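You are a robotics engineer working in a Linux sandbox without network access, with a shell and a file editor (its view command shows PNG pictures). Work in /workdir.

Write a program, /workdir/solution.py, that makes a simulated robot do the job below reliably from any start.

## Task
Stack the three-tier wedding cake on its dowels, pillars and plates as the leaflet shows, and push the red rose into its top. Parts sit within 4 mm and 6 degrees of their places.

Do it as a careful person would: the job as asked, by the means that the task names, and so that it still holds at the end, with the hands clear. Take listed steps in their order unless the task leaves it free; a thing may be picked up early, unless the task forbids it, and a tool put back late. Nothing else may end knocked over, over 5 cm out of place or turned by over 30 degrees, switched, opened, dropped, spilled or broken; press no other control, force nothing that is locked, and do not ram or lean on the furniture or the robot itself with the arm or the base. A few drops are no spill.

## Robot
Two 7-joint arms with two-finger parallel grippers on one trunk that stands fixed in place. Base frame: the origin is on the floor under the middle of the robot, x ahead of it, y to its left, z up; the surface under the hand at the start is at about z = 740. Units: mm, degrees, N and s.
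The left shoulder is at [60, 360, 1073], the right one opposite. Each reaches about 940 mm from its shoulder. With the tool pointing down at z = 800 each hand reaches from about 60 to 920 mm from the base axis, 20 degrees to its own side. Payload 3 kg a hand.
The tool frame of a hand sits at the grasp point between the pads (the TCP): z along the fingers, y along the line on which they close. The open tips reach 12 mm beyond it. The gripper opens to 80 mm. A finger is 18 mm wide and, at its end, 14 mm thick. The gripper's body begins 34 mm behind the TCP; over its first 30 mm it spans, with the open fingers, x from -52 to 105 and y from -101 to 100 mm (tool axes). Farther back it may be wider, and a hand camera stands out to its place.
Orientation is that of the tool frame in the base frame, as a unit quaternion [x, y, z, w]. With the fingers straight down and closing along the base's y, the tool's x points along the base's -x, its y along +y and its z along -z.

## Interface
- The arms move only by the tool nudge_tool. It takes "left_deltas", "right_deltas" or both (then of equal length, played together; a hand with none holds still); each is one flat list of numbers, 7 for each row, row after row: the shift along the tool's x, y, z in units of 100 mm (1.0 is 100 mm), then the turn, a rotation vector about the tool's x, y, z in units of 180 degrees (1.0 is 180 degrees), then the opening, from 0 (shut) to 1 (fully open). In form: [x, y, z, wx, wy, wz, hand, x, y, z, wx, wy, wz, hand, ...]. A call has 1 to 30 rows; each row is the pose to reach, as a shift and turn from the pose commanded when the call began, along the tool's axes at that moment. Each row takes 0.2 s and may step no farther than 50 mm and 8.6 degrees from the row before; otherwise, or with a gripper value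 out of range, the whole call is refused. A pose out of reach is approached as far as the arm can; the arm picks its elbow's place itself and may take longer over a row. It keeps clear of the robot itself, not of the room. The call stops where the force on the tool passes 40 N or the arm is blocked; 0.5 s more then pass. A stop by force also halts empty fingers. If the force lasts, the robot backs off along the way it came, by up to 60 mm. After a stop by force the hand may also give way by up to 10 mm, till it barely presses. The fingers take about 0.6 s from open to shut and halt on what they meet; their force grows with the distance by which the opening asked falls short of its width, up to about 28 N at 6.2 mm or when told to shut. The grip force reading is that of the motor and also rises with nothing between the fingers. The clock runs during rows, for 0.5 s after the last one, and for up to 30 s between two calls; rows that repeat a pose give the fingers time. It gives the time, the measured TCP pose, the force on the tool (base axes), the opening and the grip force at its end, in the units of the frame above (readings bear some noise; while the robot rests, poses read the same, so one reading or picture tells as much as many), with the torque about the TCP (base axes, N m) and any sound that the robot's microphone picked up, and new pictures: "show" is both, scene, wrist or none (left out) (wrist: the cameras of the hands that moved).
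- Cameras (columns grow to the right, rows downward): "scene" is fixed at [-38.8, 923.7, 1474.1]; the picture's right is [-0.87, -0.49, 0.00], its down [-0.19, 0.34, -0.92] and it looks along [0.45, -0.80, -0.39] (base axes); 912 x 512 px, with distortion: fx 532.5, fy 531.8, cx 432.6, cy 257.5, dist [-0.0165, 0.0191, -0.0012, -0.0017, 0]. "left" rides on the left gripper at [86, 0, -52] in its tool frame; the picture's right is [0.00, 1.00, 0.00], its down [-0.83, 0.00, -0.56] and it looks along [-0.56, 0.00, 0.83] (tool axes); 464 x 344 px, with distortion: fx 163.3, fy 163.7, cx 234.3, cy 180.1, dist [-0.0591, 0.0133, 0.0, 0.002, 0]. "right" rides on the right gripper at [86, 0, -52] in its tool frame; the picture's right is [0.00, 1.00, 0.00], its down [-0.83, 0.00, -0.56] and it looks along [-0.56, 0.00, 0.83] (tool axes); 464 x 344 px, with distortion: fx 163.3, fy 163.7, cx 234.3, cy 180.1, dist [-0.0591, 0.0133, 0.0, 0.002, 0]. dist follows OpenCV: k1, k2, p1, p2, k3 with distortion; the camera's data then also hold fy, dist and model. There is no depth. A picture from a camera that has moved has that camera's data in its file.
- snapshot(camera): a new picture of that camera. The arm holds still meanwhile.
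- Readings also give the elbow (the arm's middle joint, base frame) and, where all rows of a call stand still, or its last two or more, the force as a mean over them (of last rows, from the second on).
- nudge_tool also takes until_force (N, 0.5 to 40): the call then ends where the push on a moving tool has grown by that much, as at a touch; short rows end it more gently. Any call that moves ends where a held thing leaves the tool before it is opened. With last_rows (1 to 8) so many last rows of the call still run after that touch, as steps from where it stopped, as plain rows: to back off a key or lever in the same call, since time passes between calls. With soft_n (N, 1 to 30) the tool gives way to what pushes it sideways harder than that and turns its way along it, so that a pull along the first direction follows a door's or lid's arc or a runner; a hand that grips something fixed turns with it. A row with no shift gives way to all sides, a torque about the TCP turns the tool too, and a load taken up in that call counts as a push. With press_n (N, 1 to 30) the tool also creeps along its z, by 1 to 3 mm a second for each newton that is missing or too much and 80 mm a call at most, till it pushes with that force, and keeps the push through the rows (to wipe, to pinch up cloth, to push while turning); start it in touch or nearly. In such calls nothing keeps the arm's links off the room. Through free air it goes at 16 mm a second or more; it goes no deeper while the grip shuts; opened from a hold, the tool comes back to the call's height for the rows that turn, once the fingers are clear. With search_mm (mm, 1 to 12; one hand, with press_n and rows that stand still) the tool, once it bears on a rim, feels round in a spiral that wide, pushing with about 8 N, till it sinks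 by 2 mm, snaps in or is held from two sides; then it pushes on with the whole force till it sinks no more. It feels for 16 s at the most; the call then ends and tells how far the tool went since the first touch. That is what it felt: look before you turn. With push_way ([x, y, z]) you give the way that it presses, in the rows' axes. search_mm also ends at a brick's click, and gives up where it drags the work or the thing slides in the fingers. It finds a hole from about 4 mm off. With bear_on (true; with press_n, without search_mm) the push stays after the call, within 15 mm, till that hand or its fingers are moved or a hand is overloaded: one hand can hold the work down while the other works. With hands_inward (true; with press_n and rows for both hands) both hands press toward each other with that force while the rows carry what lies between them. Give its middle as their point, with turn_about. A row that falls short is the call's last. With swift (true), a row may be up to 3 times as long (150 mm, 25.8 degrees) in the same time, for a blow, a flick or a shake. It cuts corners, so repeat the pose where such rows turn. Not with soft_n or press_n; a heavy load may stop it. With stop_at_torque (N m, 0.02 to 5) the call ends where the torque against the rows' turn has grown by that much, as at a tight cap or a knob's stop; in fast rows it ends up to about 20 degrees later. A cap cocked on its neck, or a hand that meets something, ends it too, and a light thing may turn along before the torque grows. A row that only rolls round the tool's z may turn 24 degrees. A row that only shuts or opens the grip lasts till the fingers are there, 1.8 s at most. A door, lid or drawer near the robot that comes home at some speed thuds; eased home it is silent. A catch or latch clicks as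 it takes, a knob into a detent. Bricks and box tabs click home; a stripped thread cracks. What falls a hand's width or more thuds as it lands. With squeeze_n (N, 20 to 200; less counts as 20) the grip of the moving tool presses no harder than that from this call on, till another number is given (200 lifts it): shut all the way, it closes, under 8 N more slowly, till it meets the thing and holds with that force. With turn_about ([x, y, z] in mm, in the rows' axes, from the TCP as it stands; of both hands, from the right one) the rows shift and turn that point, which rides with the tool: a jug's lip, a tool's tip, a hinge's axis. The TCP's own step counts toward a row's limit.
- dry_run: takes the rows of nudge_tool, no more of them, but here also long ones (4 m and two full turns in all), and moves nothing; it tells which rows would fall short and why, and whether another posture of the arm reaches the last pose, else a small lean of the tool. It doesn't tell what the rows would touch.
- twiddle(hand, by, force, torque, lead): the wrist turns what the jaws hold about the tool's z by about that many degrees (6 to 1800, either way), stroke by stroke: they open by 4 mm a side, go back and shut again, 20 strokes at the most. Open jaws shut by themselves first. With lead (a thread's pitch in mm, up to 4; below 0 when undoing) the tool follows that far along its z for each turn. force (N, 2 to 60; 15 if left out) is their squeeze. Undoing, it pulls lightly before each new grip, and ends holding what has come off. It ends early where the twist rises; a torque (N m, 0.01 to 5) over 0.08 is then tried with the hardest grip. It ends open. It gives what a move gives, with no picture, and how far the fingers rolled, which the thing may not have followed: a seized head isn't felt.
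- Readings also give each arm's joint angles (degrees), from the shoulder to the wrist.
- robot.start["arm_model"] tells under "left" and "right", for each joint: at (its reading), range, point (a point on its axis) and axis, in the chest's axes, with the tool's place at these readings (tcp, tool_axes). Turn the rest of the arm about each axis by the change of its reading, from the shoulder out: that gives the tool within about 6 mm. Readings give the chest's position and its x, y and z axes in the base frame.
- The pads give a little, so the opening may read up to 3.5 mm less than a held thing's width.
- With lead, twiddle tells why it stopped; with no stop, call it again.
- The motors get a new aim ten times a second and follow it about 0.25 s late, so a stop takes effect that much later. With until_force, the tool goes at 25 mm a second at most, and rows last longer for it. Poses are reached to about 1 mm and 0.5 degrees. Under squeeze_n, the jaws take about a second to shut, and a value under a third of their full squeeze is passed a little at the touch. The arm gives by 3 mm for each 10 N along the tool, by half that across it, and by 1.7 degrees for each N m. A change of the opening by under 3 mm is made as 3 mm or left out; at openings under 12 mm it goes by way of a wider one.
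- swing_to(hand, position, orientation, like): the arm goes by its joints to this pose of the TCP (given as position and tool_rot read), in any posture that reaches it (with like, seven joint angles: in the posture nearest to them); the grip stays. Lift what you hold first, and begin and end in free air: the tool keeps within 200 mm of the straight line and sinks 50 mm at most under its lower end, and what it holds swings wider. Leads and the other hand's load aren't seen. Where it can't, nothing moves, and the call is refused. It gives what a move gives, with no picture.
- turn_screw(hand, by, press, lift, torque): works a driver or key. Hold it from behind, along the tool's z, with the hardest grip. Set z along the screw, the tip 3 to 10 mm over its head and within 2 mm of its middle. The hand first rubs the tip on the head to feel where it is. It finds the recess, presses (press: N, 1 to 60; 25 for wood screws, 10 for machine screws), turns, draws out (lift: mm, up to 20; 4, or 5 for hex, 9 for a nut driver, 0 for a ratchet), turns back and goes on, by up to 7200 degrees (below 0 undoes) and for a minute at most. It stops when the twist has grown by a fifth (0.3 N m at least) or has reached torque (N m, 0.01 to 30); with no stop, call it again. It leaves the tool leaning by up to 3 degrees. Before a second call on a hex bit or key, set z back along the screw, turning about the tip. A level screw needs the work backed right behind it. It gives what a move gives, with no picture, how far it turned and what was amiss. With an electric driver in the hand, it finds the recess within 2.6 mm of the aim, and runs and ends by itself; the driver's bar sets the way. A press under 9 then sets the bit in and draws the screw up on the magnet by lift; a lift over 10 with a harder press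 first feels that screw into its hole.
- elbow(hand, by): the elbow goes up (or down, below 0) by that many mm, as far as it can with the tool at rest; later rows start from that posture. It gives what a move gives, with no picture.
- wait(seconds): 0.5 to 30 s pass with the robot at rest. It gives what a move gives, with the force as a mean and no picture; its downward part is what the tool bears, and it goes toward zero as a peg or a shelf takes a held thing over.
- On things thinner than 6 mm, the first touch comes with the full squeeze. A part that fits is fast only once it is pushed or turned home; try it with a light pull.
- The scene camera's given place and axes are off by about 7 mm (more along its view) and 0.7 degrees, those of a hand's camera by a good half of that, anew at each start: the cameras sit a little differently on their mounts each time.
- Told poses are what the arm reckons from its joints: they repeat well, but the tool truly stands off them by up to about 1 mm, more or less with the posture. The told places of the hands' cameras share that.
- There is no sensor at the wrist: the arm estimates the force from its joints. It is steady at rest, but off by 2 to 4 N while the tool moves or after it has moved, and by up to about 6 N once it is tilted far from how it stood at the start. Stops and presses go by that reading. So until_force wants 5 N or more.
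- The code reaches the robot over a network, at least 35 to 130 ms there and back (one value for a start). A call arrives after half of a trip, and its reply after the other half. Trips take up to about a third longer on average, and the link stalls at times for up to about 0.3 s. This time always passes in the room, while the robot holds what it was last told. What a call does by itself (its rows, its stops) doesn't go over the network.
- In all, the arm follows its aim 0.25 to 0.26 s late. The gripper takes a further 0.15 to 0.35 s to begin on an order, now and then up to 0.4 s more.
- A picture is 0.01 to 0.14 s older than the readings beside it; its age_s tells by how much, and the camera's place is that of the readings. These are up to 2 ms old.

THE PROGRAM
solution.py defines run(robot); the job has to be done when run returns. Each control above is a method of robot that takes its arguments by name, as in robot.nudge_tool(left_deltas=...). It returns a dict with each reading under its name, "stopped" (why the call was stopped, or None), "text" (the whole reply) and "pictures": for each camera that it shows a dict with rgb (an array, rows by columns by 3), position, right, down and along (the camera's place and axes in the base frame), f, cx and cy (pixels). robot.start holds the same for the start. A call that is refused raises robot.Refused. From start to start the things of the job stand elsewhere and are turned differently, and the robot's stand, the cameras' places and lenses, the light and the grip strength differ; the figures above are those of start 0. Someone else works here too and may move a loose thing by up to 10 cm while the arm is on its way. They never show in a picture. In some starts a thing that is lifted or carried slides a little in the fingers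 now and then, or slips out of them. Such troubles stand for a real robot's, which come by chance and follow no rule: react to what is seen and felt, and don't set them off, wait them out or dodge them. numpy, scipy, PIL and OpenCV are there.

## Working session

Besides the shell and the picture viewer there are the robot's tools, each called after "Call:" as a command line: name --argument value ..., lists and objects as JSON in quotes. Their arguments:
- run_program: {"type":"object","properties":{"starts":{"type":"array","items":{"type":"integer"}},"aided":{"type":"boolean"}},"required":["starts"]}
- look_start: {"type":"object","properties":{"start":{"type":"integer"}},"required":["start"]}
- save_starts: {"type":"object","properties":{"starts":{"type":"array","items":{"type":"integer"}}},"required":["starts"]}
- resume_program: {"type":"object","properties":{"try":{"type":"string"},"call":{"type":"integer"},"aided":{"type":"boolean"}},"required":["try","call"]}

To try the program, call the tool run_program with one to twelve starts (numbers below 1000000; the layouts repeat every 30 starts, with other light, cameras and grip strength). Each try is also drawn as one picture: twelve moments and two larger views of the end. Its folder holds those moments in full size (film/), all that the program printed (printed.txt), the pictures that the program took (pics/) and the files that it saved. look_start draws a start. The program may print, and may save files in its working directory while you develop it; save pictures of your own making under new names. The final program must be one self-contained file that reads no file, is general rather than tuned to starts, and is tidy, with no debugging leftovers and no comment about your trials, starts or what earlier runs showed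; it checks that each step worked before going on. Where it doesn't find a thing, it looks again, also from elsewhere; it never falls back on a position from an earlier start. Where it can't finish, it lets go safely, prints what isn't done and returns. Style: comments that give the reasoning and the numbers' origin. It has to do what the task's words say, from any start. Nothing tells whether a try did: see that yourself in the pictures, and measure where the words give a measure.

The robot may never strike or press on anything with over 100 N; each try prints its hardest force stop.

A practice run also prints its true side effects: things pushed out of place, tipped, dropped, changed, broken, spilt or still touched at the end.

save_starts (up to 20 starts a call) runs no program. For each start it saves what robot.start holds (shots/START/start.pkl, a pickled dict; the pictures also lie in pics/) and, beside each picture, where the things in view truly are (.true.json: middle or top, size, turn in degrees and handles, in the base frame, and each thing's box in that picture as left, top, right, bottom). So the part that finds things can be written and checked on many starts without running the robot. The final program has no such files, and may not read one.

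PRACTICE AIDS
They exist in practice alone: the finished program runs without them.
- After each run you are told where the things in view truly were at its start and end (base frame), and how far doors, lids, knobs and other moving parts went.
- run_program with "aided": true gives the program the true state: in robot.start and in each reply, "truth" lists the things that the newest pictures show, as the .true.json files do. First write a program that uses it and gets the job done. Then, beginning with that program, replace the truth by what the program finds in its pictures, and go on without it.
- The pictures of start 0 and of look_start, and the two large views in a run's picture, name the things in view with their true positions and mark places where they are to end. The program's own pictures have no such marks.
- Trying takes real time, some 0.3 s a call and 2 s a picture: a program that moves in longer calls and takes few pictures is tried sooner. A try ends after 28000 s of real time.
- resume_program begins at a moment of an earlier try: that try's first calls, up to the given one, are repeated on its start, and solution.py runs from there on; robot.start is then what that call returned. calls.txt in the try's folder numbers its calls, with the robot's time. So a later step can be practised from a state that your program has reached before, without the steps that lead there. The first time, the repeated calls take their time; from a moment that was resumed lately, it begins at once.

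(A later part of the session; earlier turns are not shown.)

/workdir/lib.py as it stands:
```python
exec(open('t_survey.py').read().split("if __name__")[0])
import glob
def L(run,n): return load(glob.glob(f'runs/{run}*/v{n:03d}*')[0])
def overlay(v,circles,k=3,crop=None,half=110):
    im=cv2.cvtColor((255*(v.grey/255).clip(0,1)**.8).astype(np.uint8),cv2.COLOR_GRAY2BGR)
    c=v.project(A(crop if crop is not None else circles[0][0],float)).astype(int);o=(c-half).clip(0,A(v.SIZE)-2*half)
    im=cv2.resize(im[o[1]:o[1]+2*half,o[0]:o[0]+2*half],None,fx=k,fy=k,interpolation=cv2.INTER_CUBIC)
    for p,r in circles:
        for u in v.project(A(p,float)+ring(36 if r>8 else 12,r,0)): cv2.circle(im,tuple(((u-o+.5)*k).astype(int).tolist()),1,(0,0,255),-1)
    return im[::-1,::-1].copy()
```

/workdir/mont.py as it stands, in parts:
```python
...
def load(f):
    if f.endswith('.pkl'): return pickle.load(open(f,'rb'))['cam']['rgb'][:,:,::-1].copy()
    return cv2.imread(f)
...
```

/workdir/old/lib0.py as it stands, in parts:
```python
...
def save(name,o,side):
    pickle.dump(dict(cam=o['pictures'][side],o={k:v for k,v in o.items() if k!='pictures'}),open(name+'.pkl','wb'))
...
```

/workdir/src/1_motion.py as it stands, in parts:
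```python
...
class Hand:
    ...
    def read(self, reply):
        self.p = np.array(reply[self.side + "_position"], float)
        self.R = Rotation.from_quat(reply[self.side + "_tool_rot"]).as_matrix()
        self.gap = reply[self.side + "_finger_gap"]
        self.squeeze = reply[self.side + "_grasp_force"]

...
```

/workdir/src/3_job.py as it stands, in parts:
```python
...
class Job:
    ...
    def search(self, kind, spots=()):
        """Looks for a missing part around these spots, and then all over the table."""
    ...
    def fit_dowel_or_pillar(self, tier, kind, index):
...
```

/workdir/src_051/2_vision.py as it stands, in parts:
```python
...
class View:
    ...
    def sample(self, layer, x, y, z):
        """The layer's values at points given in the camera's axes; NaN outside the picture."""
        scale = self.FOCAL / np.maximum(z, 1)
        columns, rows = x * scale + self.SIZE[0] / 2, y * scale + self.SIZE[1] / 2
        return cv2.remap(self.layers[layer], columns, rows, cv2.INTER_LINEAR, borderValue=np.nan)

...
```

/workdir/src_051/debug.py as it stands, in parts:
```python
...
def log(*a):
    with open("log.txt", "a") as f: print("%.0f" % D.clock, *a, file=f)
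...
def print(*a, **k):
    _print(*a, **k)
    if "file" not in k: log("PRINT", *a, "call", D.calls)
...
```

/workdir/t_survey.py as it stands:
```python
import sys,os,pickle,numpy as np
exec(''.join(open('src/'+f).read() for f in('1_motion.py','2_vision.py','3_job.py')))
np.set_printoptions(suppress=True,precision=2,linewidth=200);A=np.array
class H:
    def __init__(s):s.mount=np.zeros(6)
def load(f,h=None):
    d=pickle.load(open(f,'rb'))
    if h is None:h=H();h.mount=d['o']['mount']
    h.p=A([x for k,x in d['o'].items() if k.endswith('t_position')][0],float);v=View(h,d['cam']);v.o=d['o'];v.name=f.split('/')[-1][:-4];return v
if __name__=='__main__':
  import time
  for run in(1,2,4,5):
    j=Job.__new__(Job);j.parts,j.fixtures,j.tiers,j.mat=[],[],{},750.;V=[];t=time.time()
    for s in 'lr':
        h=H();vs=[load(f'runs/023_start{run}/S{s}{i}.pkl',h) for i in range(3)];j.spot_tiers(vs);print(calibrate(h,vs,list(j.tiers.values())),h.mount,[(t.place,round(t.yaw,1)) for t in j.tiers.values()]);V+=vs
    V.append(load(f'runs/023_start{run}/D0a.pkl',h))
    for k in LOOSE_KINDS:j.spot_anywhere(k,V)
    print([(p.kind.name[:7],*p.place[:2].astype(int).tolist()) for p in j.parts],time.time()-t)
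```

View /workdir/runs/065_start108/film.png

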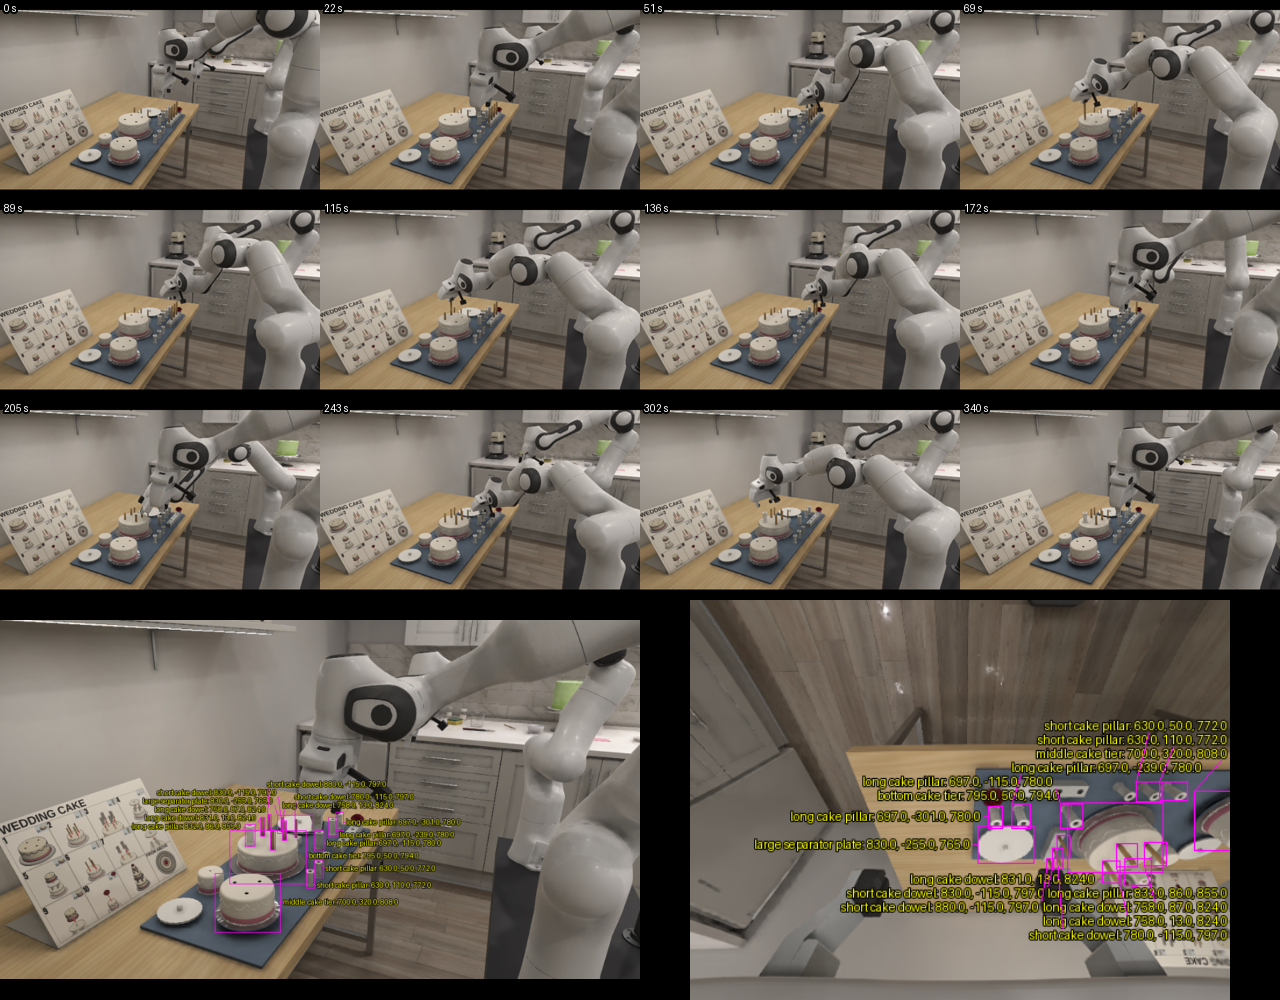

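```bash
cd /workdir && python - <<'E'
import pickle,glob,numpy as np
from PIL import Image, ImageDraw
fs=[f for f in sorted(glob.glob('runs/065_start108/v0*.pkl')) if 24<=int(f.split('/v')[1][:3])<=33]
W=Image.new('RGB',(696*3,516*2)); k=0
for f in fs:
    d=pickle.load(open(f,'rb')); o=d['o']
    print(f[-28:], [ (kk,np.round(v,1)) for kk,v in o.items() if 'position' in kk], o['gap'], 'other',np.round(o['other'][0]))
    for t in o['truth'] or []:
        if 'bottom' in t['name'] or ('long' in t['name'] and t['centre'][0]>740): print('     ',t['name'],t['centre'],t['tilt'],t['foot_top_z'])
    n=int(f.split('/v')[1][:3])
    if n in (24,27,28,29,32,33):
        im=Image.fromarray(np.asarray(d['cam']['rgb']).astype(np.uint8)).resize((696,516),Image.LANCZOS); ImageDraw.Draw(im).text((5,5),f[-24:],fill=(255,255,0)); W.paste(im,((k%3)*696,(k//3)*516)); k+=1
W.save('m108.png')
E
awk '$1>=130 && $1<=185' runs/065_start108/calls.txt | tr '\n' ';'
```

```text
65_start108/v024_confirm.pkl [('right_position', array([757.6,  12.7, 942.6]))] 21.8 other [ 480.  380. 1082.]
      bottom cake tier [795.0, 50.0, 796.0] 0 [750.0, 842.0]
      long cake dowel [831.0, 87.0, 827.0] 0 [767.0, 887.0]
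      long cake dowel [831.0, 13.0, 827.0] 0 [767.0, 887.0]
      long cake dowel [758.0, 87.0, 827.0] 0 [767.0, 887.0]
      long cake dowel [758.0, 13.0, 827.0] 0 [767.0, 887.0]
65_start108/v025_inspect.pkl [('left_position', array([ 740.5, -121.4,  907.6]))] 40.0 other [ 480. -380. 1078.]
      bottom cake tier [795.0, 50.0, 796.0] 0 [750.0, 842.0]
      long cake dowel [831.0, 87.0, 827.0] 0 [767.0, 887.0]
      long cake dowel [831.0, 13.0, 827.0] 0 [767.0, 887.0]
      long cake dowel [758.0, 87.0, 827.0] 0 [767.0, 887.0]
      long cake dowel [758.0, 13.0, 827.0] 0 [767.0, 887.0]
65_start108/v026_inspect.pkl [('left_position', array([ 694.8, -180. ,  872.5]))] 40.0 other [ 480. -380. 1078.]
      bottom cake tier [795.0, 50.0, 796.0] 0 [750.0, 842.0]
      long cake dowel [831.0, 87.0, 827.0] 0 [767.0, 887.0]
      long cake dowel [831.0, 13.0, 827.0] 0 [767.0, 887.0]
      long cake dowel [758.0, 87.0, 827.0] 0 [767.0, 887.0]
      long cake dowel [758.0, 13.0, 827.0] 0 [767.0, 887.0]
s/065_start108/v027_pick.pkl [('left_position', array([ 697. , -178.3,  830.5]))] 40.0 other [ 480. -380. 1078.]
      bottom cake tier [795.0, 50.0, 796.0] 0 [750.0, 842.0]
      long cake dowel [831.0, 87.0, 827.0] 0 [767.0, 887.0]
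      long cake dowel [831.0, 13.0, 827.0] 0 [767.0, 887.0]
      long cake dowel [758.0, 87.0, 827.0] 0 [767.0, 887.0]
      long cake dowel [758.0, 13.0, 827.0] 0 [767.0, 887.0]
v028_fit_dowel_or_pillar.pkl [('left_position', array([830.7,  86. , 957. ]))] 24.0 other [ 480. -380. 1078.]
      bottom cake tier [795.0, 50.0, 795.0] 0 [748.0, 841.0]
      long cake dowel [832.0, 87.0, 824.0] 1 [764.0, 884.0]
      long cake dowel [831.0, 13.0, 825.0] 0 [765.0, 885.0]
      long cake pillar [829.0, 87.0, 914.0] 1 [884.0, 944.0]
      long cake dowel [758.0, 87.0, 825.0] 0 [765.0, 885.0]
      long cake dowel [758.0, 13.0, 825.0] 0 [765.0, 885.0]
65_start108/v029_inspect.pkl [('left_position', array([ 742.8, -118. ,  907.1]))] 39.2 other [ 480. -380. 1078.]
      bottom cake tier [795.0, 50.0, 794.0] 0 [748.0, 841.0]
      long cake dowel [831.0, 86.0, 824.0] 0 [764.0, 884.0]
      long cake dowel [831.0, 13.0, 824.0] 0 [764.0, 884.0]
      long cake dowel [758.0, 87.0, 824.0] 0 [764.0, 884.0]
      long cake dowel [758.0, 13.0, 824.0] 0 [764.0, 884.0]
65_start108/v030_inspect.pkl [('left_position', array([ 697.7, -177.4,  872.6]))] 39.2 other [ 480. -380. 1078.]
      bottom cake tier [795.0, 50.0, 794.0] 0 [748.0, 841.0]
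      long cake dowel [831.0, 86.0, 824.0] 0 [764.0, 884.0]
      long cake dowel [831.0, 13.0, 824.0] 0 [764.0, 884.0]
      long cake dowel [758.0, 87.0, 824.0] 0 [764.0, 884.0]
      long cake dowel [758.0, 13.0, 824.0] 0 [764.0, 884.0]
s/065_start108/v031_pick.pkl [('left_position', array([ 694.7, -175.6,  829.9]))] 39.2 other [ 480. -380. 1078.]
      bottom cake tier [795.0, 50.0, 794.0] 0 [748.0, 841.0]
      long cake dowel [831.0, 86.0, 824.0] 0 [764.0, 884.0]
      long cake dowel [831.0, 13.0, 824.0] 0 [764.0, 884.0]
      long cake dowel [758.0, 87.0, 824.0] 0 [764.0, 884.0]
      long cake dowel [758.0, 13.0, 824.0] 0 [764.0, 884.0]
v032_fit_dowel_or_pillar.pkl [('left_position', array([831.6,  86.3, 953.5]))] 24.8 other [ 480. -380. 1078.]
      bottom cake tier [795.0, 50.0, 794.0] 0 [748.0, 841.0]
      long cake dowel [831.0, 86.0, 824.0] 0 [764.0, 884.0]
      long cake dowel [831.0, 13.0, 824.0] 0 [764.0, 884.0]
      long cake pillar [832.0, 86.0, 935.0] 0 [905.0, 965.0]
      long cake dowel [758.0, 87.0, 824.0] 0 [764.0, 884.0]
      long cake dowel [758.0, 13.0, 824.0] 0 [764.0, 884.0]
65_start108/v033_confirm.pkl [('left_position', array([831.5,  86. , 961.2]))] 35.8 other [ 480. -380. 1078.]
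      bottom cake tier [795.0, 50.0, 794.0] 0 [748.0, 841.0]
      long cake dowel [831.0, 86.0, 824.0] 0 [764.0, 884.0]
      long cake dowel [831.0, 13.0, 824.0] 0 [764.0, 884.0]
      long cake pillar [832.0, 86.0, 855.0] 0 [825.0, 885.0]
      long cake dowel [758.0, 87.0, 824.0] 0 [764.0, 884.0]
      long cake dowel [758.0, 13.0, 824.0] 0 [764.0, 884.0]
130 204.8 s nudge_tool;131 206.4 s nudge_tool;132 208.0 s nudge_tool;133 208.2 s snapshot;134 212.7 s nudge_tool;135 217.0 s nudge_tool;136 217.1 s snapshot;137 219.2 s nudge_tool;138 219.6 s snapshot;139 220.6 s nudge_tool;140 221.6 s nudge_tool;141 221.8 s snapshot;142 224.0 s nudge_tool;143 225.7 s nudge_tool;144 227.1 s nudge_tool;145 230.8 s nudge_tool;146 231.8 s nudge_tool;147 231.9 s snapshot;148 232.9 s nudge_tool;149 234.0 s nudge_tool;150 235.4 s nudge_tool;151 236.4 s nudge_tool;152 239.9 s nudge_tool;153 240.9 s nudge_tool;154 243.5 s nudge_tool;155 245.1 s nudge_tool;156 246.5 s nudge_tool;157 249.5 s nudge_tool;158 249.6 s snapshot;159 251.7 s nudge_tool;160 251.8 s snapshot;161 252.9 s nudge_tool;162 253.0 s snapshot;163 255.3 s nudge_tool;164 256.9 s nudge_tool;165 258.4 s nudge_tool;166 262.1 s nudge_tool;167 263.1 s nudge_tool;168 263.2 s snapshot;169 264.3 s nudge_tool;170 265.3 s nudge_tool;171 266.7 s nudge_tool;172 268.1 s nudge_tool;173 269.5 s nudge_tool;174 270.9 s nudge_tool;175 272.3 s nudge_tool;176 273.7 s nudge_tool;177 275.2 s nudge_tool;178 276.6 s nudge_tool;179 278.0 s nudge_tool;180 279.4 s nudge_tool;181 281.0 s nudge_tool;182 283.0 s nudge_tool;183 284.6 s nudge_tool;184 286.3 s nudge_tool;185 286.4 s snapshot;
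```

View /workdir/m108.png

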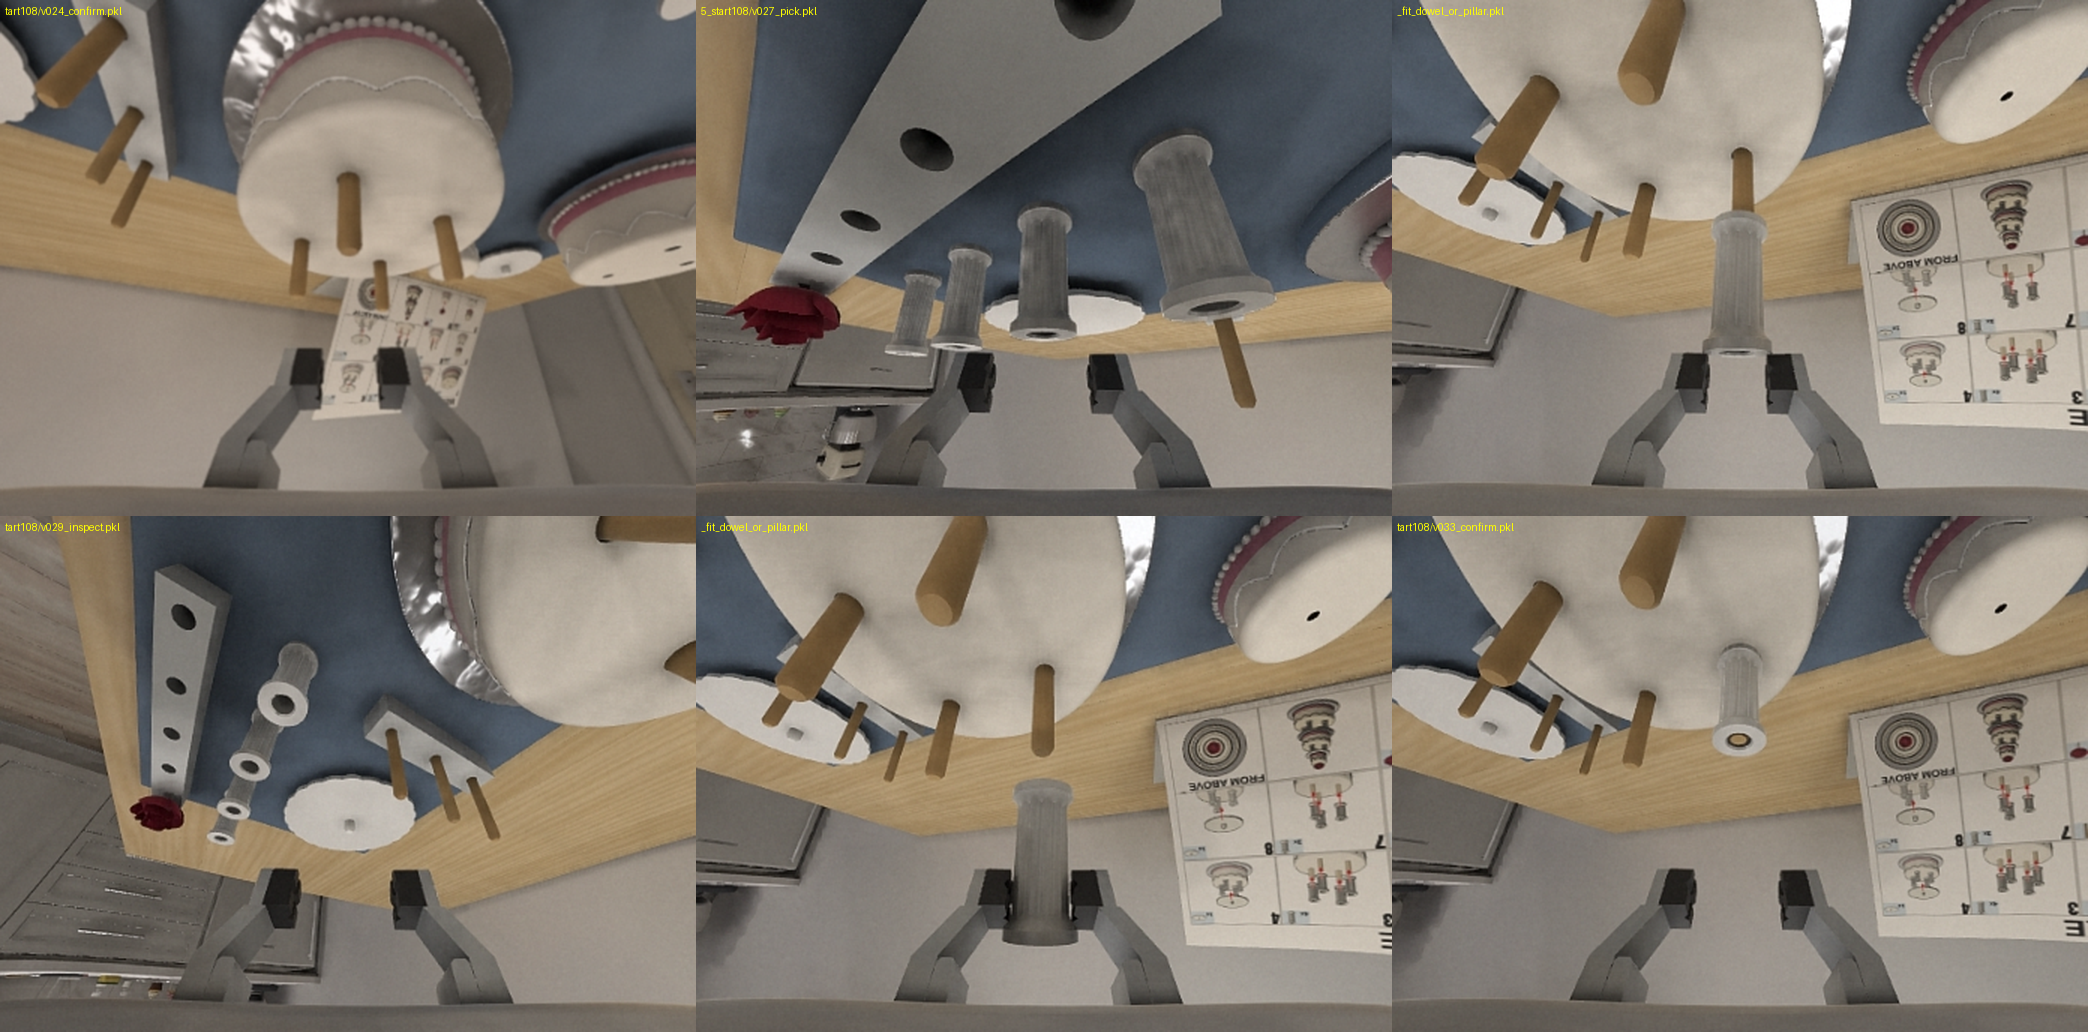

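```bash
cd /workdir && python - <<'E'
import glob,re,collections,numpy as np
n=collections.Counter(); out=[]
for f in sorted(glob.glob('runs/0*/log.txt')):
    L=open(f).read().split('\n')
    for i,l in enumerate(L):
        m=re.search(r'held (.*) off \[(.*)\] tilt (.*)',l)
        if m:
            o=[float(x) for x in m[2].split()]; n[m[1]]+=1
            if abs(o[2])>3.0 or float(m[3])>3: out.append((f[5:17],l.split()[0],m[1],o,m[3]))
        if 'left the tool' in l and 'PRINT' not in l: out.append((f[5:17],l[:100]))
print(n)
for o in out:
    if o[0]>='030': print(o)
E
ls runs/*/v*fit_dowel_or_pillar.pkl | wc -l; sed -n 1,60p sim.py | cut -c1-200
```

```text
Counter({'long cake dowel': 280, 'long cake pillar': 256, 'short cake dowel': 209, 'short cake pillar': 123, 'large separator plate': 72, 'small separator plate': 9, 'large red sugar rose': 4, 'top cake tier': 2})
('032_start11/', "681   stop ['play', 'attempt', 'set_opening'] stopped in row 3 (left hand): the held thing left the ")
('032_start12/', "618   stop ['play', 'attempt', 'set_opening'] stopped in row 3 (left hand): the held thing left the ")
('032_start9/l', "609   stop ['play', 'attempt', 'set_opening'] stopped in row 3 (left hand): the held thing left the ")
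('032_start9/l', "610   stop ['play', 'attempt', 'set_opening'] stopped in row 3 (left hand): the held thing left the ")
('032_start9/l', "612   stop ['play', 'attempt', 'set_opening'] stopped in row 3 (left hand): the held thing left the ")
('034_start9/l', '660', 'large red sugar rose', [-0.5, -1.7, 4.7], '5')
('034_start9/l', '660', 'large red sugar rose', [-0.5, -1.7, 4.7], '5')
('036_start14/', '56', 'long cake dowel', [0.2, -0.4, -15.3], '0')
('036_start15/', "620   stop ['play', 'attempt', 'set_opening'] stopped in row 3 (left hand): the held thing left the ")
('036_start16/', "614   stop ['play', 'attempt', 'set_opening'] stopped in row 3 (left hand): the held thing left the ")
('036_start17/', "613   stop ['play', 'attempt', 'set_opening'] stopped in row 3 (left hand): the held thing left the ")
('036_start17/', "615   stop ['play', 'attempt', 'set_opening'] stopped in row 3 (left hand): the held thing left the ")
('036_start18/', "620   stop ['play', 'attempt', 'set_opening'] stopped in row 3 (left hand): the held thing left the ")
('036_start19/', "643   stop ['play', 'attempt', 'set_opening'] stopped in row 3 (left hand): the held thing left the ")
('036_start20/', "654   stop ['play', 'attempt', 'set_opening'] stopped in row 3 (left hand): the held thing left the ")
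('036_start21/', '490', 'short cake pillar', [-0.6, 0.5, -11.4], '0')
('036_start22/', "643   stop ['play', 'attempt', 'set_opening'] stopped in row 3 (left hand): the held thing left the ")
('036_start7/l', "672   stop ['play', 'attempt', 'set_opening'] stopped in row 3 (left hand): the held thing left the ")
('036_start7/l', "673   stop ['play', 'attempt', 'set_opening'] stopped in row 3 (left hand): the held thing left the ")
('038_start16/', "50   stop ['play', 'attempt', 'set_opening'] stopped in row 3 (left hand): the held thing left the t")
('038_start16/', "81   stop ['play', 'attempt', 'set_opening'] stopped in row 3 (left hand): the held thing left the t")
('038_start16/', "111   stop ['play', 'attempt', 'set_opening'] stopped in row 3 (left hand): the held thing left the ")
('038_start17/', "52   stop ['play', 'attempt', 'set_opening'] stopped in row 2 (left hand): the held thing left the t")
('038_start17/', "53   stop ['play', 'attempt', 'set_opening'] stopped in row 3 (left hand): the held thing left the t")
('038_start17/', "82   stop ['play', 'attempt', 'set_opening'] stopped in row 3 (left hand): the held thing left the t")
('038_start17/', "83   stop ['play', 'attempt', 'set_opening'] stopped in row 3 (left hand): the held thing left the t")
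('038_start17/', "84   stop ['play', 'attempt', 'set_opening'] stopped in row 3 (left hand): the held thing left the t")
('038_start17/', "114   stop ['play', 'attempt', 'set_opening'] stopped in row 3 (left hand): the held thing left the ")
('038_start17/', "115   stop ['play', 'attempt', 'set_opening'] stopped in row 3 (left hand): the held thing left the ")
('038_start17/', "116   stop ['play', 'attempt', 'set_opening'] stopped in row 3 (left hand): the held thing left the ")
('039_start17/', "48   stop ['play', 'attempt', 'exp'] stopped in row 1 (left hand): the held thing left the tool; the")
('039_start17/', "54   stop ['play', 'attempt', 'exp'] stopped in row 1 (left hand): the held thing left the tool; the")
('039_start17/', "62   stop ['play', 'attempt', 'exp'] stopped in row 1 (left hand): the held thing left the tool; the")
('039_start17/', "69   stop ['play', 'attempt', 'exp'] stopped in row 1 (left hand): the held thing left the tool; the")
('039_start17/', "76   stop ['play', 'attempt', 'exp'] stopped in row 1 (left hand): the held thing left the tool; the")
('039_start17/', "84   stop ['play', 'attempt', 'exp'] stopped in row 1 (left hand): the held thing left the tool; the")
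('039_start17/', "93   stop ['play', 'attempt', 'exp'] stopped in row 1 (left hand): the held thing left the tool; the")
('039_start17/', "101   stop ['play', 'attempt', 'exp'] stopped in row 1 (left hand): the held thing left the tool; th")
('039_start17/', "109   stop ['play', 'attempt', 'exp'] stopped in row 1 (left hand): the held thing left the tool; th")
('039_start17/', "110   stop ['play', 'attempt', 'exp'] stopped in row 1 (left hand): the held thing left the tool; th")
('039_start17/', "117   stop ['play', 'attempt', 'exp'] stopped in row 1 (left hand): the held thing left the tool; th")
('039_start17/', "118   stop ['play', 'attempt', 'exp'] stopped in row 1 (left hand): the held thing left the tool; th")
('039_start17/', "126   stop ['play', 'attempt', 'exp'] stopped in row 1 (left hand): the held thing left the tool; th")
('039_start17/', "127   stop ['play', 'attempt', 'exp'] stopped in row 1 (left hand): the held thing left the tool; th")
('039_start17/', "133   stop ['play', 'attempt', 'exp'] stopped in row 1 (left hand): the held thing left the tool; th")
('039_start18/', "106   stop ['play', 'attempt', 'exp'] stopped in row 1 (left hand): the held thing left the tool; th")
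('039_start18/', "116   stop ['play', 'attempt', 'exp'] stopped in row 1 (left hand): the held thing left the tool; th")
('039_start18/', "123   stop ['play', 'attempt', 'exp'] stopped in row 1 (left hand): the held thing left the tool; th")
('039_start18/', "125   stop ['play', 'attempt', 'exp'] stopped in row 1 (left hand): the held thing left the tool; th")
('039_start22/', "105   stop ['play', 'attempt', 'exp'] stopped in row 1 (left hand): the held thing left the tool; th")
('039_start22/', "114   stop ['play', 'attempt', 'exp'] stopped in row 1 (left hand): the held thing left the tool; th")
('039_start22/', "123   stop ['play', 'attempt', 'exp'] stopped in row 1 (left hand): the held thing left the tool; th")
('040_start17/', "47   stop ['play', 'attempt', 'exp'] stopped in row 1 (left hand): the held thing left the tool; the")
('040_start17/', "57   stop ['play', 'attempt', 'exp'] stopped in row 1 (left hand): the held thing left the tool; the")
('040_start17/', "66   stop ['play', 'attempt', 'exp'] stopped in row 1 (left hand): the held thing left the tool; the")
('040_start17/', "76   stop ['play', 'attempt', 'exp'] stopped in row 1 (left hand): the held thing left the tool; the")
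('040_start17/', "86   stop ['play', 'attempt', 'exp'] stopped in row 1 (left hand): the held thing left the tool; the")
('040_start17/', "95   stop ['play', 'attempt', 'exp'] stopped in row 3 (left hand): the held thing left the tool; the")
('040_start17/', "103   stop ['play', 'attempt', 'exp'] stopped in row 1 (left hand): the held thing left the tool; th")
('040_start17/', "132   stop ['play', 'attempt', 'exp'] stopped in row 1 (left hand): the held thing left the tool; th")
('040_start17/', "137   stop ['play', 'attempt', 'exp'] stopped in row 1 (left hand): the held thing left the tool; th")
('040_start17/', "147   stop ['play', 'attempt', 'exp'] stopped in row 1 (left hand): the held thing left the tool; th")
('040_start18/', "98   stop ['play', 'attempt', 'exp'] stopped in row 1 (left hand): the held thing left the tool; the")
('040_start18/', "108   stop ['play', 'attempt', 'exp'] stopped in row 1 (left hand): the held thing left the tool; th")
('040_start18/', "119   stop ['play', 'attempt', 'exp'] stopped in row 1 (left hand): the held thing left the tool; th")
('041_start17/', "718   stop ['play', 'attempt', 'set_opening'] stopped in row 1 (left hand): the held thing left the ")
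('041_start25/', "698   stop ['play', 'attempt', 'set_opening'] stopped in row 2 (left hand): the held thing left the ")
('041_start27/', '87', 'long cake dowel', [0.8, -0.8, -16.7], '0')
('042_start23/', "742   stop ['play', 'attempt', 'set_opening'] stopped in row 2 (left hand): the held thing left the ")
('042_start27/', "50   stop ['play', 'go', 'move'] stopped in row 4 (left hand): the held thing left the tool; the com")
('042_start28/', "711   stop ['play', 'attempt', 'set_opening'] stopped in row 3 (left hand): the held thing left the ")
('042_start29/', "765   stop ['play', 'attempt', 'lower'] stopped in row 3 (left hand): the held thing left the tool; ")
('042_start30/', "715   stop ['play', 'attempt', 'set_opening'] stopped in row 1 (left hand): the held thing left the ")
('042_start32/', "739   stop ['play', 'attempt', 'set_opening'] stopped in row 3 (left hand): the held thing left the ")
('042_start33/', '55', 'long cake dowel', [1.5, 0.4, -3.3], '1')
('043_start27/', "1023   stop ['play', 'attempt', 'set_opening'] stopped in row 2 (left hand): the held thing left the")
('043_start27/', "1056   stop ['play', 'attempt', 'set_opening'] stopped in row 2 (left hand): the held thing left the")
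('043_start33/', '217', 'long cake dowel', [0.3, 0.8, -11.7], '1')
('043_start34/', '890', 'short cake pillar', [0.9, 0.1, -11.7], '1')
('043_start34/', "1113   stop ['play', 'attempt', 'set_opening'] stopped in row 3 (left hand): the held thing left the")
('043_start35/', "768   stop ['play', 'attempt', 'set_opening'] stopped in row 3 (left hand): the held thing left the ")
('043_start35/', "800   stop ['play', 'attempt', 'set_opening'] stopped in row 3 (left hand): the held thing left the ")
('043_start36/', "1037   stop ['play', 'attempt', 'feel_down'] stopped in row 2 (left hand): the held thing left the t")
('043_start37/', "1136   stop ['play', 'attempt', 'set_opening'] stopped in row 3 (left hand): the held thing left the")
('044_start17/', "47   stop ['play', 'attempt', 'set_opening'] stopped in row 2 (left hand): the held thing left the t")
('044_start17/', "64   stop ['play', 'attempt', 'set_opening'] stopped in row 2 (left hand): the held thing left the t")
('044_start17/', "81   stop ['play', 'attempt', 'set_opening'] stopped in row 3 (left hand): the held thing left the t")
('044_start17/', "98   stop ['play', 'attempt', 'set_opening'] stopped in row 2 (left hand): the held thing left the t")
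('044_start17/', "115   stop ['play', 'attempt', 'set_opening'] stopped in row 3 (left hand): the held thing left the ")
('044_start17/', "131   stop ['play', 'attempt', 'set_opening'] stopped in row 3 (left hand): the held thing left the ")
('044_start17/', "149   stop ['play', 'attempt', 'set_opening'] stopped in row 2 (left hand): the held thing left the ")
('044_start17/', "166   stop ['play', 'attempt', 'set_opening'] stopped in row 2 (left hand): the held thing left the ")
('044_start17/', "174   stop ['play', 'exp', 'g'] stopped in row 4 (left hand): the held thing left the tool; the comm")
('044_start17/', "183   stop ['play', 'attempt', 'set_opening'] stopped in row 3 (left hand): the held thing left the ")
('044_start17/', "201   stop ['play', 'attempt', 'set_opening'] stopped in row 2 (left hand): the held thing left the ")
('044_start27/', "48   stop ['play', 'attempt', 'set_opening'] stopped in row 2 (left hand): the held thing left the t")
('044_start27/', "67   stop ['play', 'attempt', 'set_opening'] stopped in row 2 (left hand): the held thing left the t")
('044_start27/', "86   stop ['play', 'attempt', 'set_opening'] stopped in row 2 (left hand): the held thing left the t")
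('044_start27/', "101   stop ['play', 'attempt', 'set_opening'] stopped in row 3 (left hand): the held thing left the ")
('044_start27/', "118   stop ['play', 'attempt', 'set_opening'] stopped in row 2 (left hand): the held thing left the ")
('044_start27/', "136   stop ['play', 'attempt', 'set_opening'] stopped in row 2 (left hand): the held thing left the ")
('044_start27/', "171   stop ['play', 'attempt', 'set_opening'] stopped in row 2 (left hand): the held thing left the ")
('044_start27/', "188   stop ['play', 'attempt', 'set_opening'] stopped in row 2 (left hand): the held thing left the ")
('044_start27/', "206   stop ['play', 'attempt', 'set_opening'] stopped in row 3 (left hand): the held thing left the ")
('044_start35/', "47   stop ['play', 'attempt', 'set_opening'] stopped in row 2 (left hand): the held thing left the t")
('044_start35/', "65   stop ['play', 'attempt', 'set_opening'] stopped in row 3 (left hand): the held thing left the t")
('044_start35/', "75   stop ['play', 'exp', 'g'] stopped in row 4 (left hand): the held thing left the tool; the comma")
('044_start35/', "83   stop ['play', 'attempt', 'set_opening'] stopped in row 2 (left hand): the held thing left the t")
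('044_start35/', "102   stop ['play', 'attempt', 'set_opening'] stopped in row 3 (left hand): the held thing left the ")
('044_start35/', "119   stop ['play', 'attempt', 'set_opening'] stopped in row 2 (left hand): the held thing left the ")
('044_start35/', "137   stop ['play', 'attempt', 'set_opening'] stopped in row 3 (left hand): the held thing left the ")
('044_start35/', "155   stop ['play', 'attempt', 'set_opening'] stopped in row 3 (left hand): the held thing left the ")
('044_start35/', "173   stop ['play', 'attempt', 'set_opening'] stopped in row 2 (left hand): the held thing left the ")
('044_start35/', "208   stop ['play', 'attempt', 'set_opening'] stopped in row 2 (left hand): the held thing left the ")
('045_start27/', "46   stop ['play', 'attempt', 'set_opening'] stopped in row 3 (left hand): the held thing left the t")
('045_start27/', "50   stop ['play', 'attempt', 'set_opening'] stopped in row 2 (left hand): the held thing left the t")
('045_start27/', "55   stop ['play', 'attempt', 'set_opening'] stopped in row 3 (left hand): the held thing left the t")
('045_start27/', "59   stop ['play', 'attempt', 'set_opening'] stopped in row 3 (left hand): the held thing left the t")
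('045_start27/', "64   stop ['play', 'attempt', 'set_opening'] stopped in row 3 (left hand): the held thing left the t")
('045_start27/', "68   stop ['play', 'attempt', 'set_opening'] stopped in row 3 (left hand): the held thing left the t")
('045_start27/', "74   stop ['play', 'attempt', 'set_opening'] stopped in row 3 (left hand): the held thing left the t")
('045_start27/', "78   stop ['play', 'attempt', 'set_opening'] stopped in row 3 (left hand): the held thing left the t")
('045_start27/', "83   stop ['play', 'attempt', 'set_opening'] stopped in row 2 (left hand): the held thing left the t")
('045_start27/', "88   stop ['play', 'attempt', 'set_opening'] stopped in row 2 (left hand): the held thing left the t")
('045_start27/', "94   stop ['play', 'attempt', 'set_opening'] stopped in row 2 (left hand): the held thing left the t")
('045_start27/', "98   stop ['play', 'attempt', 'set_opening'] stopped in row 3 (left hand): the held thing left the t")
('045_start27/', "106   stop ['play', 'attempt', 'set_opening'] stopped in row 3 (left hand): the held thing left the ")
('045_start27/', "114   stop ['play', 'attempt', 'set_opening'] stopped in row 2 (left hand): the held thing left the ")
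('045_start27/', "122   stop ['play', 'attempt', 'set_opening'] stopped in row 3 (left hand): the held thing left the ")
('045_start27/', "130   stop ['play', 'attempt', 'set_opening'] stopped in row 3 (left hand): the held thing left the ")
('045_start27/', "138   stop ['play', 'attempt', 'set_opening'] stopped in row 2 (left hand): the held thing left the ")
('045_start27/', "146   stop ['play', 'attempt', 'set_opening'] stopped in row 2 (left hand): the held thing left the ")
('045_start27/', "153   stop ['run', 'run', '<module>'] stopped in row 8 (left hand): the held thing left the tool; th")
('045_start27/', "154   stop ['play', 'attempt', 'set_opening'] stopped in row 3 (left hand): the held thing left the ")
('045_start27/', "159   stop ['run', 'run', '<module>'] stopped in row 8 (left hand): the held thing left the tool; th")
('045_start27/', "160   stop ['play', 'attempt', 'set_opening'] stopped in row 3 (left hand): the held thing left the ")
('045_start27/', "166   stop ['run', 'run', '<module>'] stopped in row 7 (left hand): the held thing left the tool; th")
('045_start27/', "167   stop ['play', 'attempt', 'set_opening'] stopped in row 3 (left hand): the held thing left the ")
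('045_start27/', "172   stop ['run', 'run', '<module>'] stopped in row 8 (left hand): the held thing left the tool; th")
('045_start27/', "173   stop ['play', 'attempt', 'set_opening'] stopped in row 2 (left hand): the held thing left the ")
('045_start27/', "178   stop ['run', 'run', '<module>'] stopped in row 8 (left hand): the held thing left the tool; th")
('045_start27/', "179   stop ['play', 'attempt', 'set_opening'] stopped in row 3 (left hand): the held thing left the ")
('045_start27/', "185   stop ['run', 'run', '<module>'] stopped in row 8 (left hand): the held thing left the tool; th")
('045_start27/', "186   stop ['play', 'attempt', 'set_opening'] stopped in row 3 (left hand): the held thing left the ")
('045_start35/', "46   stop ['play', 'attempt', 'set_opening'] stopped in row 2 (left hand): the held thing left the t")
('045_start35/', "49   stop ['play', 'attempt', 'set_opening'] stopped in row 3 (left hand): the held thing left the t")
('045_start35/', "54   stop ['play', 'attempt', 'set_opening'] stopped in row 3 (left hand): the held thing left the t")
('045_start35/', "58   stop ['play', 'attempt', 'set_opening'] stopped in row 2 (left hand): the held thing left the t")
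('045_start35/', "63   stop ['play', 'attempt', 'set_opening'] stopped in row 3 (left hand): the held thing left the t")
('045_start35/', "67   stop ['play', 'attempt', 'set_opening'] stopped in row 3 (left hand): the held thing left the t")
('045_start35/', "73   stop ['play', 'attempt', 'set_opening'] stopped in row 3 (left hand): the held thing left the t")
('045_start35/', "76   stop ['play', 'attempt', 'set_opening'] stopped in row 2 (left hand): the held thing left the t")
('045_start35/', "82   stop ['play', 'attempt', 'set_opening'] stopped in row 3 (left hand): the held thing left the t")
('045_start35/', "85   stop ['play', 'attempt', 'set_opening'] stopped in row 2 (left hand): the held thing left the t")
('045_start35/', "91   stop ['play', 'attempt', 'set_opening'] stopped in row 3 (left hand): the held thing left the t")
('045_start35/', "94   stop ['play', 'attempt', 'set_opening'] stopped in row 3 (left hand): the held thing left the t")
('045_start35/', "102   stop ['play', 'attempt', 'set_opening'] stopped in row 2 (left hand): the held thing left the ")
('045_start35/', "110   stop ['play', 'attempt', 'set_opening'] stopped in row 3 (left hand): the held thing left the ")
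('045_start35/', "119   stop ['play', 'attempt', 'set_opening'] stopped in row 2 (left hand): the held thing left the ")
('045_start35/', "128   stop ['play', 'attempt', 'set_opening'] stopped in row 2 (left hand): the held thing left the ")
('045_start35/', "135   stop ['play', 'attempt', 'set_opening'] stopped in row 2 (left hand): the held thing left the ")
('045_start35/', "144   stop ['play', 'attempt', 'set_opening'] stopped in row 3 (left hand): the held thing left the ")
('045_start35/', "150   stop ['run', 'run', '<module>'] stopped in row 9 (left hand): the held thing left the tool; th")
('045_start35/', "158   stop ['run', 'run', '<module>'] stopped in row 9 (left hand): the held thing left the tool; th")
('045_start35/', "164   stop ['run', 'run', '<module>'] stopped in row 9 (left hand): the held thing left the tool; th")
('045_start35/', "170   stop ['run', 'run', '<module>'] stopped in row 9 (left hand): the held thing left the tool; th")
('045_start35/', "178   stop ['run', 'run', '<module>'] stopped in row 9 (left hand): the held thing left the tool; th")
('045_start35/', "185   stop ['run', 'run', '<module>'] stopped in row 9 (left hand): the held thing left the tool; th")
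('046_start38/', "50   stop ['play', 'go', 'move'] stopped in row 4 (left hand): the held thing left the tool; the com")
('046_start39/', "792   stop ['play', 'attempt', 'set_opening'] stopped in row 3 (left hand): the held thing left the ")
('046_start44/', "293   stop ['play', 'go', 'move'] stopped in row 4 (right hand): the held thing left the tool; the c")
('046_start47/', '129', 'long cake dowel', [1.1, 0.2, -13.7], '0')
('047_start33/', '54', 'long cake dowel', [-4.1, 1.5, 1.1], '5')
('047_start33/', '73', 'long cake dowel', [-4.0, 2.0, 1.3], '5')
('047_start33/', '120', 'long cake dowel', [2.7, -1.6, 0.6], '4')
('047_start33/', '140', 'long cake dowel', [3.5, -1.7, 0.6], '4')
('047_start33/', '236', 'long cake dowel', [5.6, 3.1, 1.3], '7')
('047_start33/', '257', 'long cake dowel', [5.6, 3.8, 0.7], '7')
('047_start33/', '587', 'short cake dowel', [-3.2, -1.4, 0.0], '6')
('047_start33/', '606', 'short cake dowel', [-2.6, -1.7, -0.1], '6')
('047_start33/', '651', 'short cake dowel', [3.3, 1.8, 0.1], '5')
('047_start33/', '671', 'short cake dowel', [2.7, 2.4, 0.2], '5')
('047_start33/', '683', 'short cake dowel', [-2.6, -1.3, -0.3], '5')
('047_start33/', '739', 'short cake dowel', [-1.4, -1.3, 1.0], '4')
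('047_start50/', '54', 'long cake dowel', [-3.3, 2.8, -0.3], '5')
('047_start50/', '73', 'long cake dowel', [-4.2, 2.1, 0.5], '6')
('047_start50/', '122', 'long cake dowel', [2.9, -1.0, 0.0], '4')
('047_start50/', '182', 'long cake dowel', [-1.4, 0.4, -18.2], '3')
('047_start50/', '193', 'long cake dowel', [-1.7, 1.7, -17.5], '3')
('047_start50/', '242', 'long cake dowel', [5.8, 2.2, 0.8], '7')
('047_start50/', '262', 'long cake dowel', [5.3, 2.7, 0.8], '7')
('047_start50/', '600', 'short cake dowel', [-1.7, -1.6, -0.6], '6')
('047_start50/', '619', 'short cake dowel', [-1.7, -2.6, -0.6], '6')
('047_start50/', '666', 'short cake dowel', [4.2, 0.9, 0.0], '5')
('047_start50/', '685', 'short cake dowel', [3.9, 1.5, -0.4], '5')
('047_start50/', '694', 'short cake dowel', [-1.1, -1.9, -0.4], '4')
('047_start51/', '53', 'long cake dowel', [-4.1, 2.5, 1.0], '5')
('047_start51/', '73', 'long cake dowel', [-4.8, 2.0, 1.6], '5')
('047_start51/', '110', 'long cake dowel', [1.8, -1.0, 0.8], '4')
('047_start51/', '129', 'long cake dowel', [3.3, -0.9, 0.3], '4')
('047_start51/', '222', 'long cake dowel', [5.8, 2.4, 2.3], '7')
('047_start51/', '242', 'long cake dowel', [5.4, 2.4, 2.7], '7')
('047_start51/', '578', 'short cake dowel', [-1.3, -1.8, 1.9], '6')
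('047_start51/', '598', 'short cake dowel', [-1.2, -1.7, 2.9], '6')
('047_start51/', '635', 'short cake dowel', [4.0, 1.8, 1.8], '5')
('047_start51/', '653', 'short cake dowel', [3.4, 1.3, 1.9], '5')
('048_start52/', '175', 'long cake dowel', [3.9, 1.8, 0.5], '4')
('048_start52/', '197', 'long cake dowel', [3.1, 1.8, 0.2], '4')
('048_start52/', '523', 'short cake dowel', [3.0, 1.6, 0.9], '6')
('048_start52/', '545', 'short cake dowel', [3.4, 1.7, 0.5], '6')
('048_start52/', '582', 'short cake dowel', [4.0, 1.3, 1.2], '5')
('048_start52/', '604', 'short cake dowel', [2.5, 1.6, 0.3], '4')
('048_start52/', '641', 'short cake dowel', [-1.6, -1.3, -0.2], '4')
('048_start52/', '660', 'short cake dowel', [-2.3, -1.2, 0.0], '4')
('048_start52/', '750', 'short cake pillar', [0.1, -0.5, -19.0], '0')
('048_start53/', '171', 'long cake dowel', [3.6, 2.0, -0.3], '4')
('048_start53/', '192', 'long cake dowel', [3.2, 1.9, -0.7], '4')
('048_start53/', '521', 'short cake dowel', [2.9, 1.9, 0.3], '6')
('048_start53/', '542', 'short cake dowel', [3.3, 1.4, -0.7], '6')
('048_start53/', '579', 'short cake dowel', [2.2, 1.8, 0.1], '5')
('048_start53/', '599', 'short cake dowel', [3.0, 0.9, -1.2], '4')
('048_start53/', '635', 'short cake dowel', [-1.7, -1.1, -0.6], '4')
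('048_start53/', '654', 'short cake dowel', [-1.8, -1.7, -0.7], '5')
('048_start54/', '171', 'long cake dowel', [2.9, 1.7, 0.3], '4')
('048_start54/', '189', 'long cake dowel', [2.8, 2.0, -0.1], '4')
('048_start54/', '508', 'short cake dowel', [4.3, 2.7, 0.5], '6')
('048_start54/', '529', 'short cake dowel', [3.3, 2.0, 0.8], '6')
('048_start54/', '565', 'short cake dowel', [3.2, 2.1, 0.2], '5')
('048_start54/', '585', 'short cake dowel', [3.0, 2.2, -1.1], '5')
('048_start54/', '630', 'short cake dowel', [-2.0, -1.0, 0.0], '4')
('048_start54/', '649', 'short cake dowel', [-2.4, -1.7, 0.2], '4')
('048_start54/', "842   stop ['play', 'attempt', 'set_opening'] stopped in row 3 (left hand): the held thing left the ")
('048_start55/', '172', 'long cake dowel', [2.6, 0.8, 0.5], '4')
('048_start55/', '194', 'long cake dowel', [2.6, 1.8, -0.1], '4')
('048_start55/', '518', 'short cake dowel', [3.5, 1.8, 0.2], '6')
('048_start55/', '540', 'short cake dowel', [4.7, 2.2, -0.3], '6')
('048_start55/', '576', 'short cake dowel', [3.2, 1.6, -1.1], '5')
('048_start55/', '596', 'short cake dowel', [2.5, 1.1, -0.9], '5')
('048_start55/', '632', 'short cake dowel', [-2.0, -0.8, 0.0], '4')
('048_start55/', '653', 'short cake dowel', [-2.1, -1.7, -0.1], '4')
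('048_start55/', "859   stop ['play', 'attempt', 'set_opening'] stopped in row 2 (left hand): the held thing left the ")
('050_start57/', "778   stop ['play', 'attempt', 'set_opening'] stopped in row 3 (left hand): the held thing left the ")
('057_start109', "770   stop ['play', 'go', 'move'] stopped in row 4 (left hand): the held thing left the tool; the co")
('057_start109', "793   stop ['play', 'go', 'move'] stopped in row 4 (left hand): the held thing left the tool; the co")
('057_start109', "813   stop ['play', 'attempt', 'set_opening'] stopped in row 3 (left hand): the held thing left the ")
('065_start109', "763   stop ['play', 'attempt', 'set_opening'] stopped in row 3 (left hand): the held thing left the ")
892
# offline planning with a saved state
exec(open('lib.py').read())
class FR:
    start=pickle.load(open('shots/0/start.pkl','rb'))
def mk(f):
    st=pickle.load(open(f,'rb')); job=Job(FR)
    K = {k.name: k for k in LOOSE_KINDS + [BOTTOM_TIER, MIDDLE_TIER]}
    job.mat, job.fixtures, job.far = st["mat"], [f for f in st["fixtures"] if f[3] < 1000], st.get("far", 914)
    job.axis = st.get("axis", A([795., 50, 842]))
    for n, place, yaw, loose, filled in st["parts"]:
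        p = Part(K[n], place, yaw); p.loose = loose; p.filled = {i: K[k] for i, k in filled.items()}; job.parts.append(p)
        if K[n].holes: job.tiers[n] = p
    return job
```

```bash
cd /workdir && cat lib.py | cut -c1-220 && cat > hang_data.py <<'E'
import pickle,glob,numpy as np
rows=[]
for f in sorted(glob.glob('runs/*/v*fit_dowel_or_pillar.pkl')):
    d=pickle.load(open(f,'rb')); o=d['o']
    if not o.get('truth') or 'gap' not in o: continue
    p=[v for k,v in o.items() if k.endswith('position')][0]
    gap=o['gap']; name='long cake dowel' if 10<gap<14 else 'short cake dowel' if 5<gap<=10 else 'long cake pillar' if 23<gap<28 else 'short cake pillar' if 17<gap<=23 else None
    ts=[t for t in o['truth'] if t['name']==name and np.hypot(*(np.array(t['centre'][:2])-p[:2]))<10 and t['foot_top_z'][1]>p[2]-20]
    if name: rows.append((f,name,ts[0]['foot_top_z'][1]-p[2] if ts else None))
pickle.dump(rows,open('hang_rows.pkl','wb'))
import collections
print(collections.Counter((n,g is None) for f,n,g in rows))
print([(f[5:22],n,round(g,1)) for f,n,g in rows if g is not None and g<6])
E
python hang_data.py && python - <<'E'
import pickle,numpy as np,random
from PIL import Image, ImageDraw
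rows=pickle.load(open('/workdir/hang_rows.pkl','rb')); random.seed(1)
pil=[r for r in rows if 'pillar' in r[1]]
sel=[r for r in pil if r[2] is not None and r[2]<6]+random.sample(pil,16)
W=Image.new('RGB',(200*10,400*2))
for k,(f,n,g) in enumerate(sel[:20]):
    im=Image.fromarray(np.asarray(pickle.load(open('/workdir/'+f,'rb'))['cam']['rgb']).astype(np.uint8)).crop((184,110,284,310)).resize((200,400),Image.LANCZOS)
    ImageDraw.Draw(im).text((3,3),"%s %s"%(n[:5],g and round(g,1)),fill=(255,0,0)); W.paste(im,((k%10)*200,(k//10)*400))
W.save('/workdir/mh.png')
E
```

```text
exec(open('t_survey.py').read().split("if __name__")[0])
import glob
def L(run,n): return load(glob.glob(f'runs/{run}*/v{n:03d}*')[0])
def overlay(v,circles,k=3,crop=None,half=110):
    im=cv2.cvtColor((255*(v.grey/255).clip(0,1)**.8).astype(np.uint8),cv2.COLOR_GRAY2BGR)
    c=v.project(A(crop if crop is not None else circles[0][0],float)).astype(int);o=(c-half).clip(0,A(v.SIZE)-2*half)
    im=cv2.resize(im[o[1]:o[1]+2*half,o[0]:o[0]+2*half],None,fx=k,fy=k,interpolation=cv2.INTER_CUBIC)
    for p,r in circles:
        for u in v.project(A(p,float)+ring(36 if r>8 else 12,r,0)): cv2.circle(im,tuple(((u-o+.5)*k).astype(int).tolist()),1,(0,0,255),-1)
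    return im[::-1,::-1].copy()
Counter({('long cake dowel', False): 277, ('long cake pillar', False): 258, ('short cake dowel', False): 183, ('short cake pillar', False): 123, ('short cake pillar', True): 51})
[('036_start14/v011_', 'long cake dowel', np.float64(-5.3)), ('036_start21/v073_', 'short cake pillar', np.float64(0.6)), ('041_start27/v015_', 'long cake dowel', np.float64(-6.7)), ('043_start33/v023_', 'long cake dowel', np.float64(-1.7)), ('043_start34/v071_', 'short cake pillar', np.float64(0.3)), ('046_start38/v048_', 'long cake pillar', np.float64(-13.5)), ('046_start47/v019_', 'long cake dowel', np.float64(-3.7)), ('047_start50/v021_', 'long cake dowel', np.float64(-8.2)), ('048_start52/v080_', 'short cake pillar', np.float64(-7.0)), ('065_start108/v028', 'long cake pillar', np.float64(-13.0))]
```

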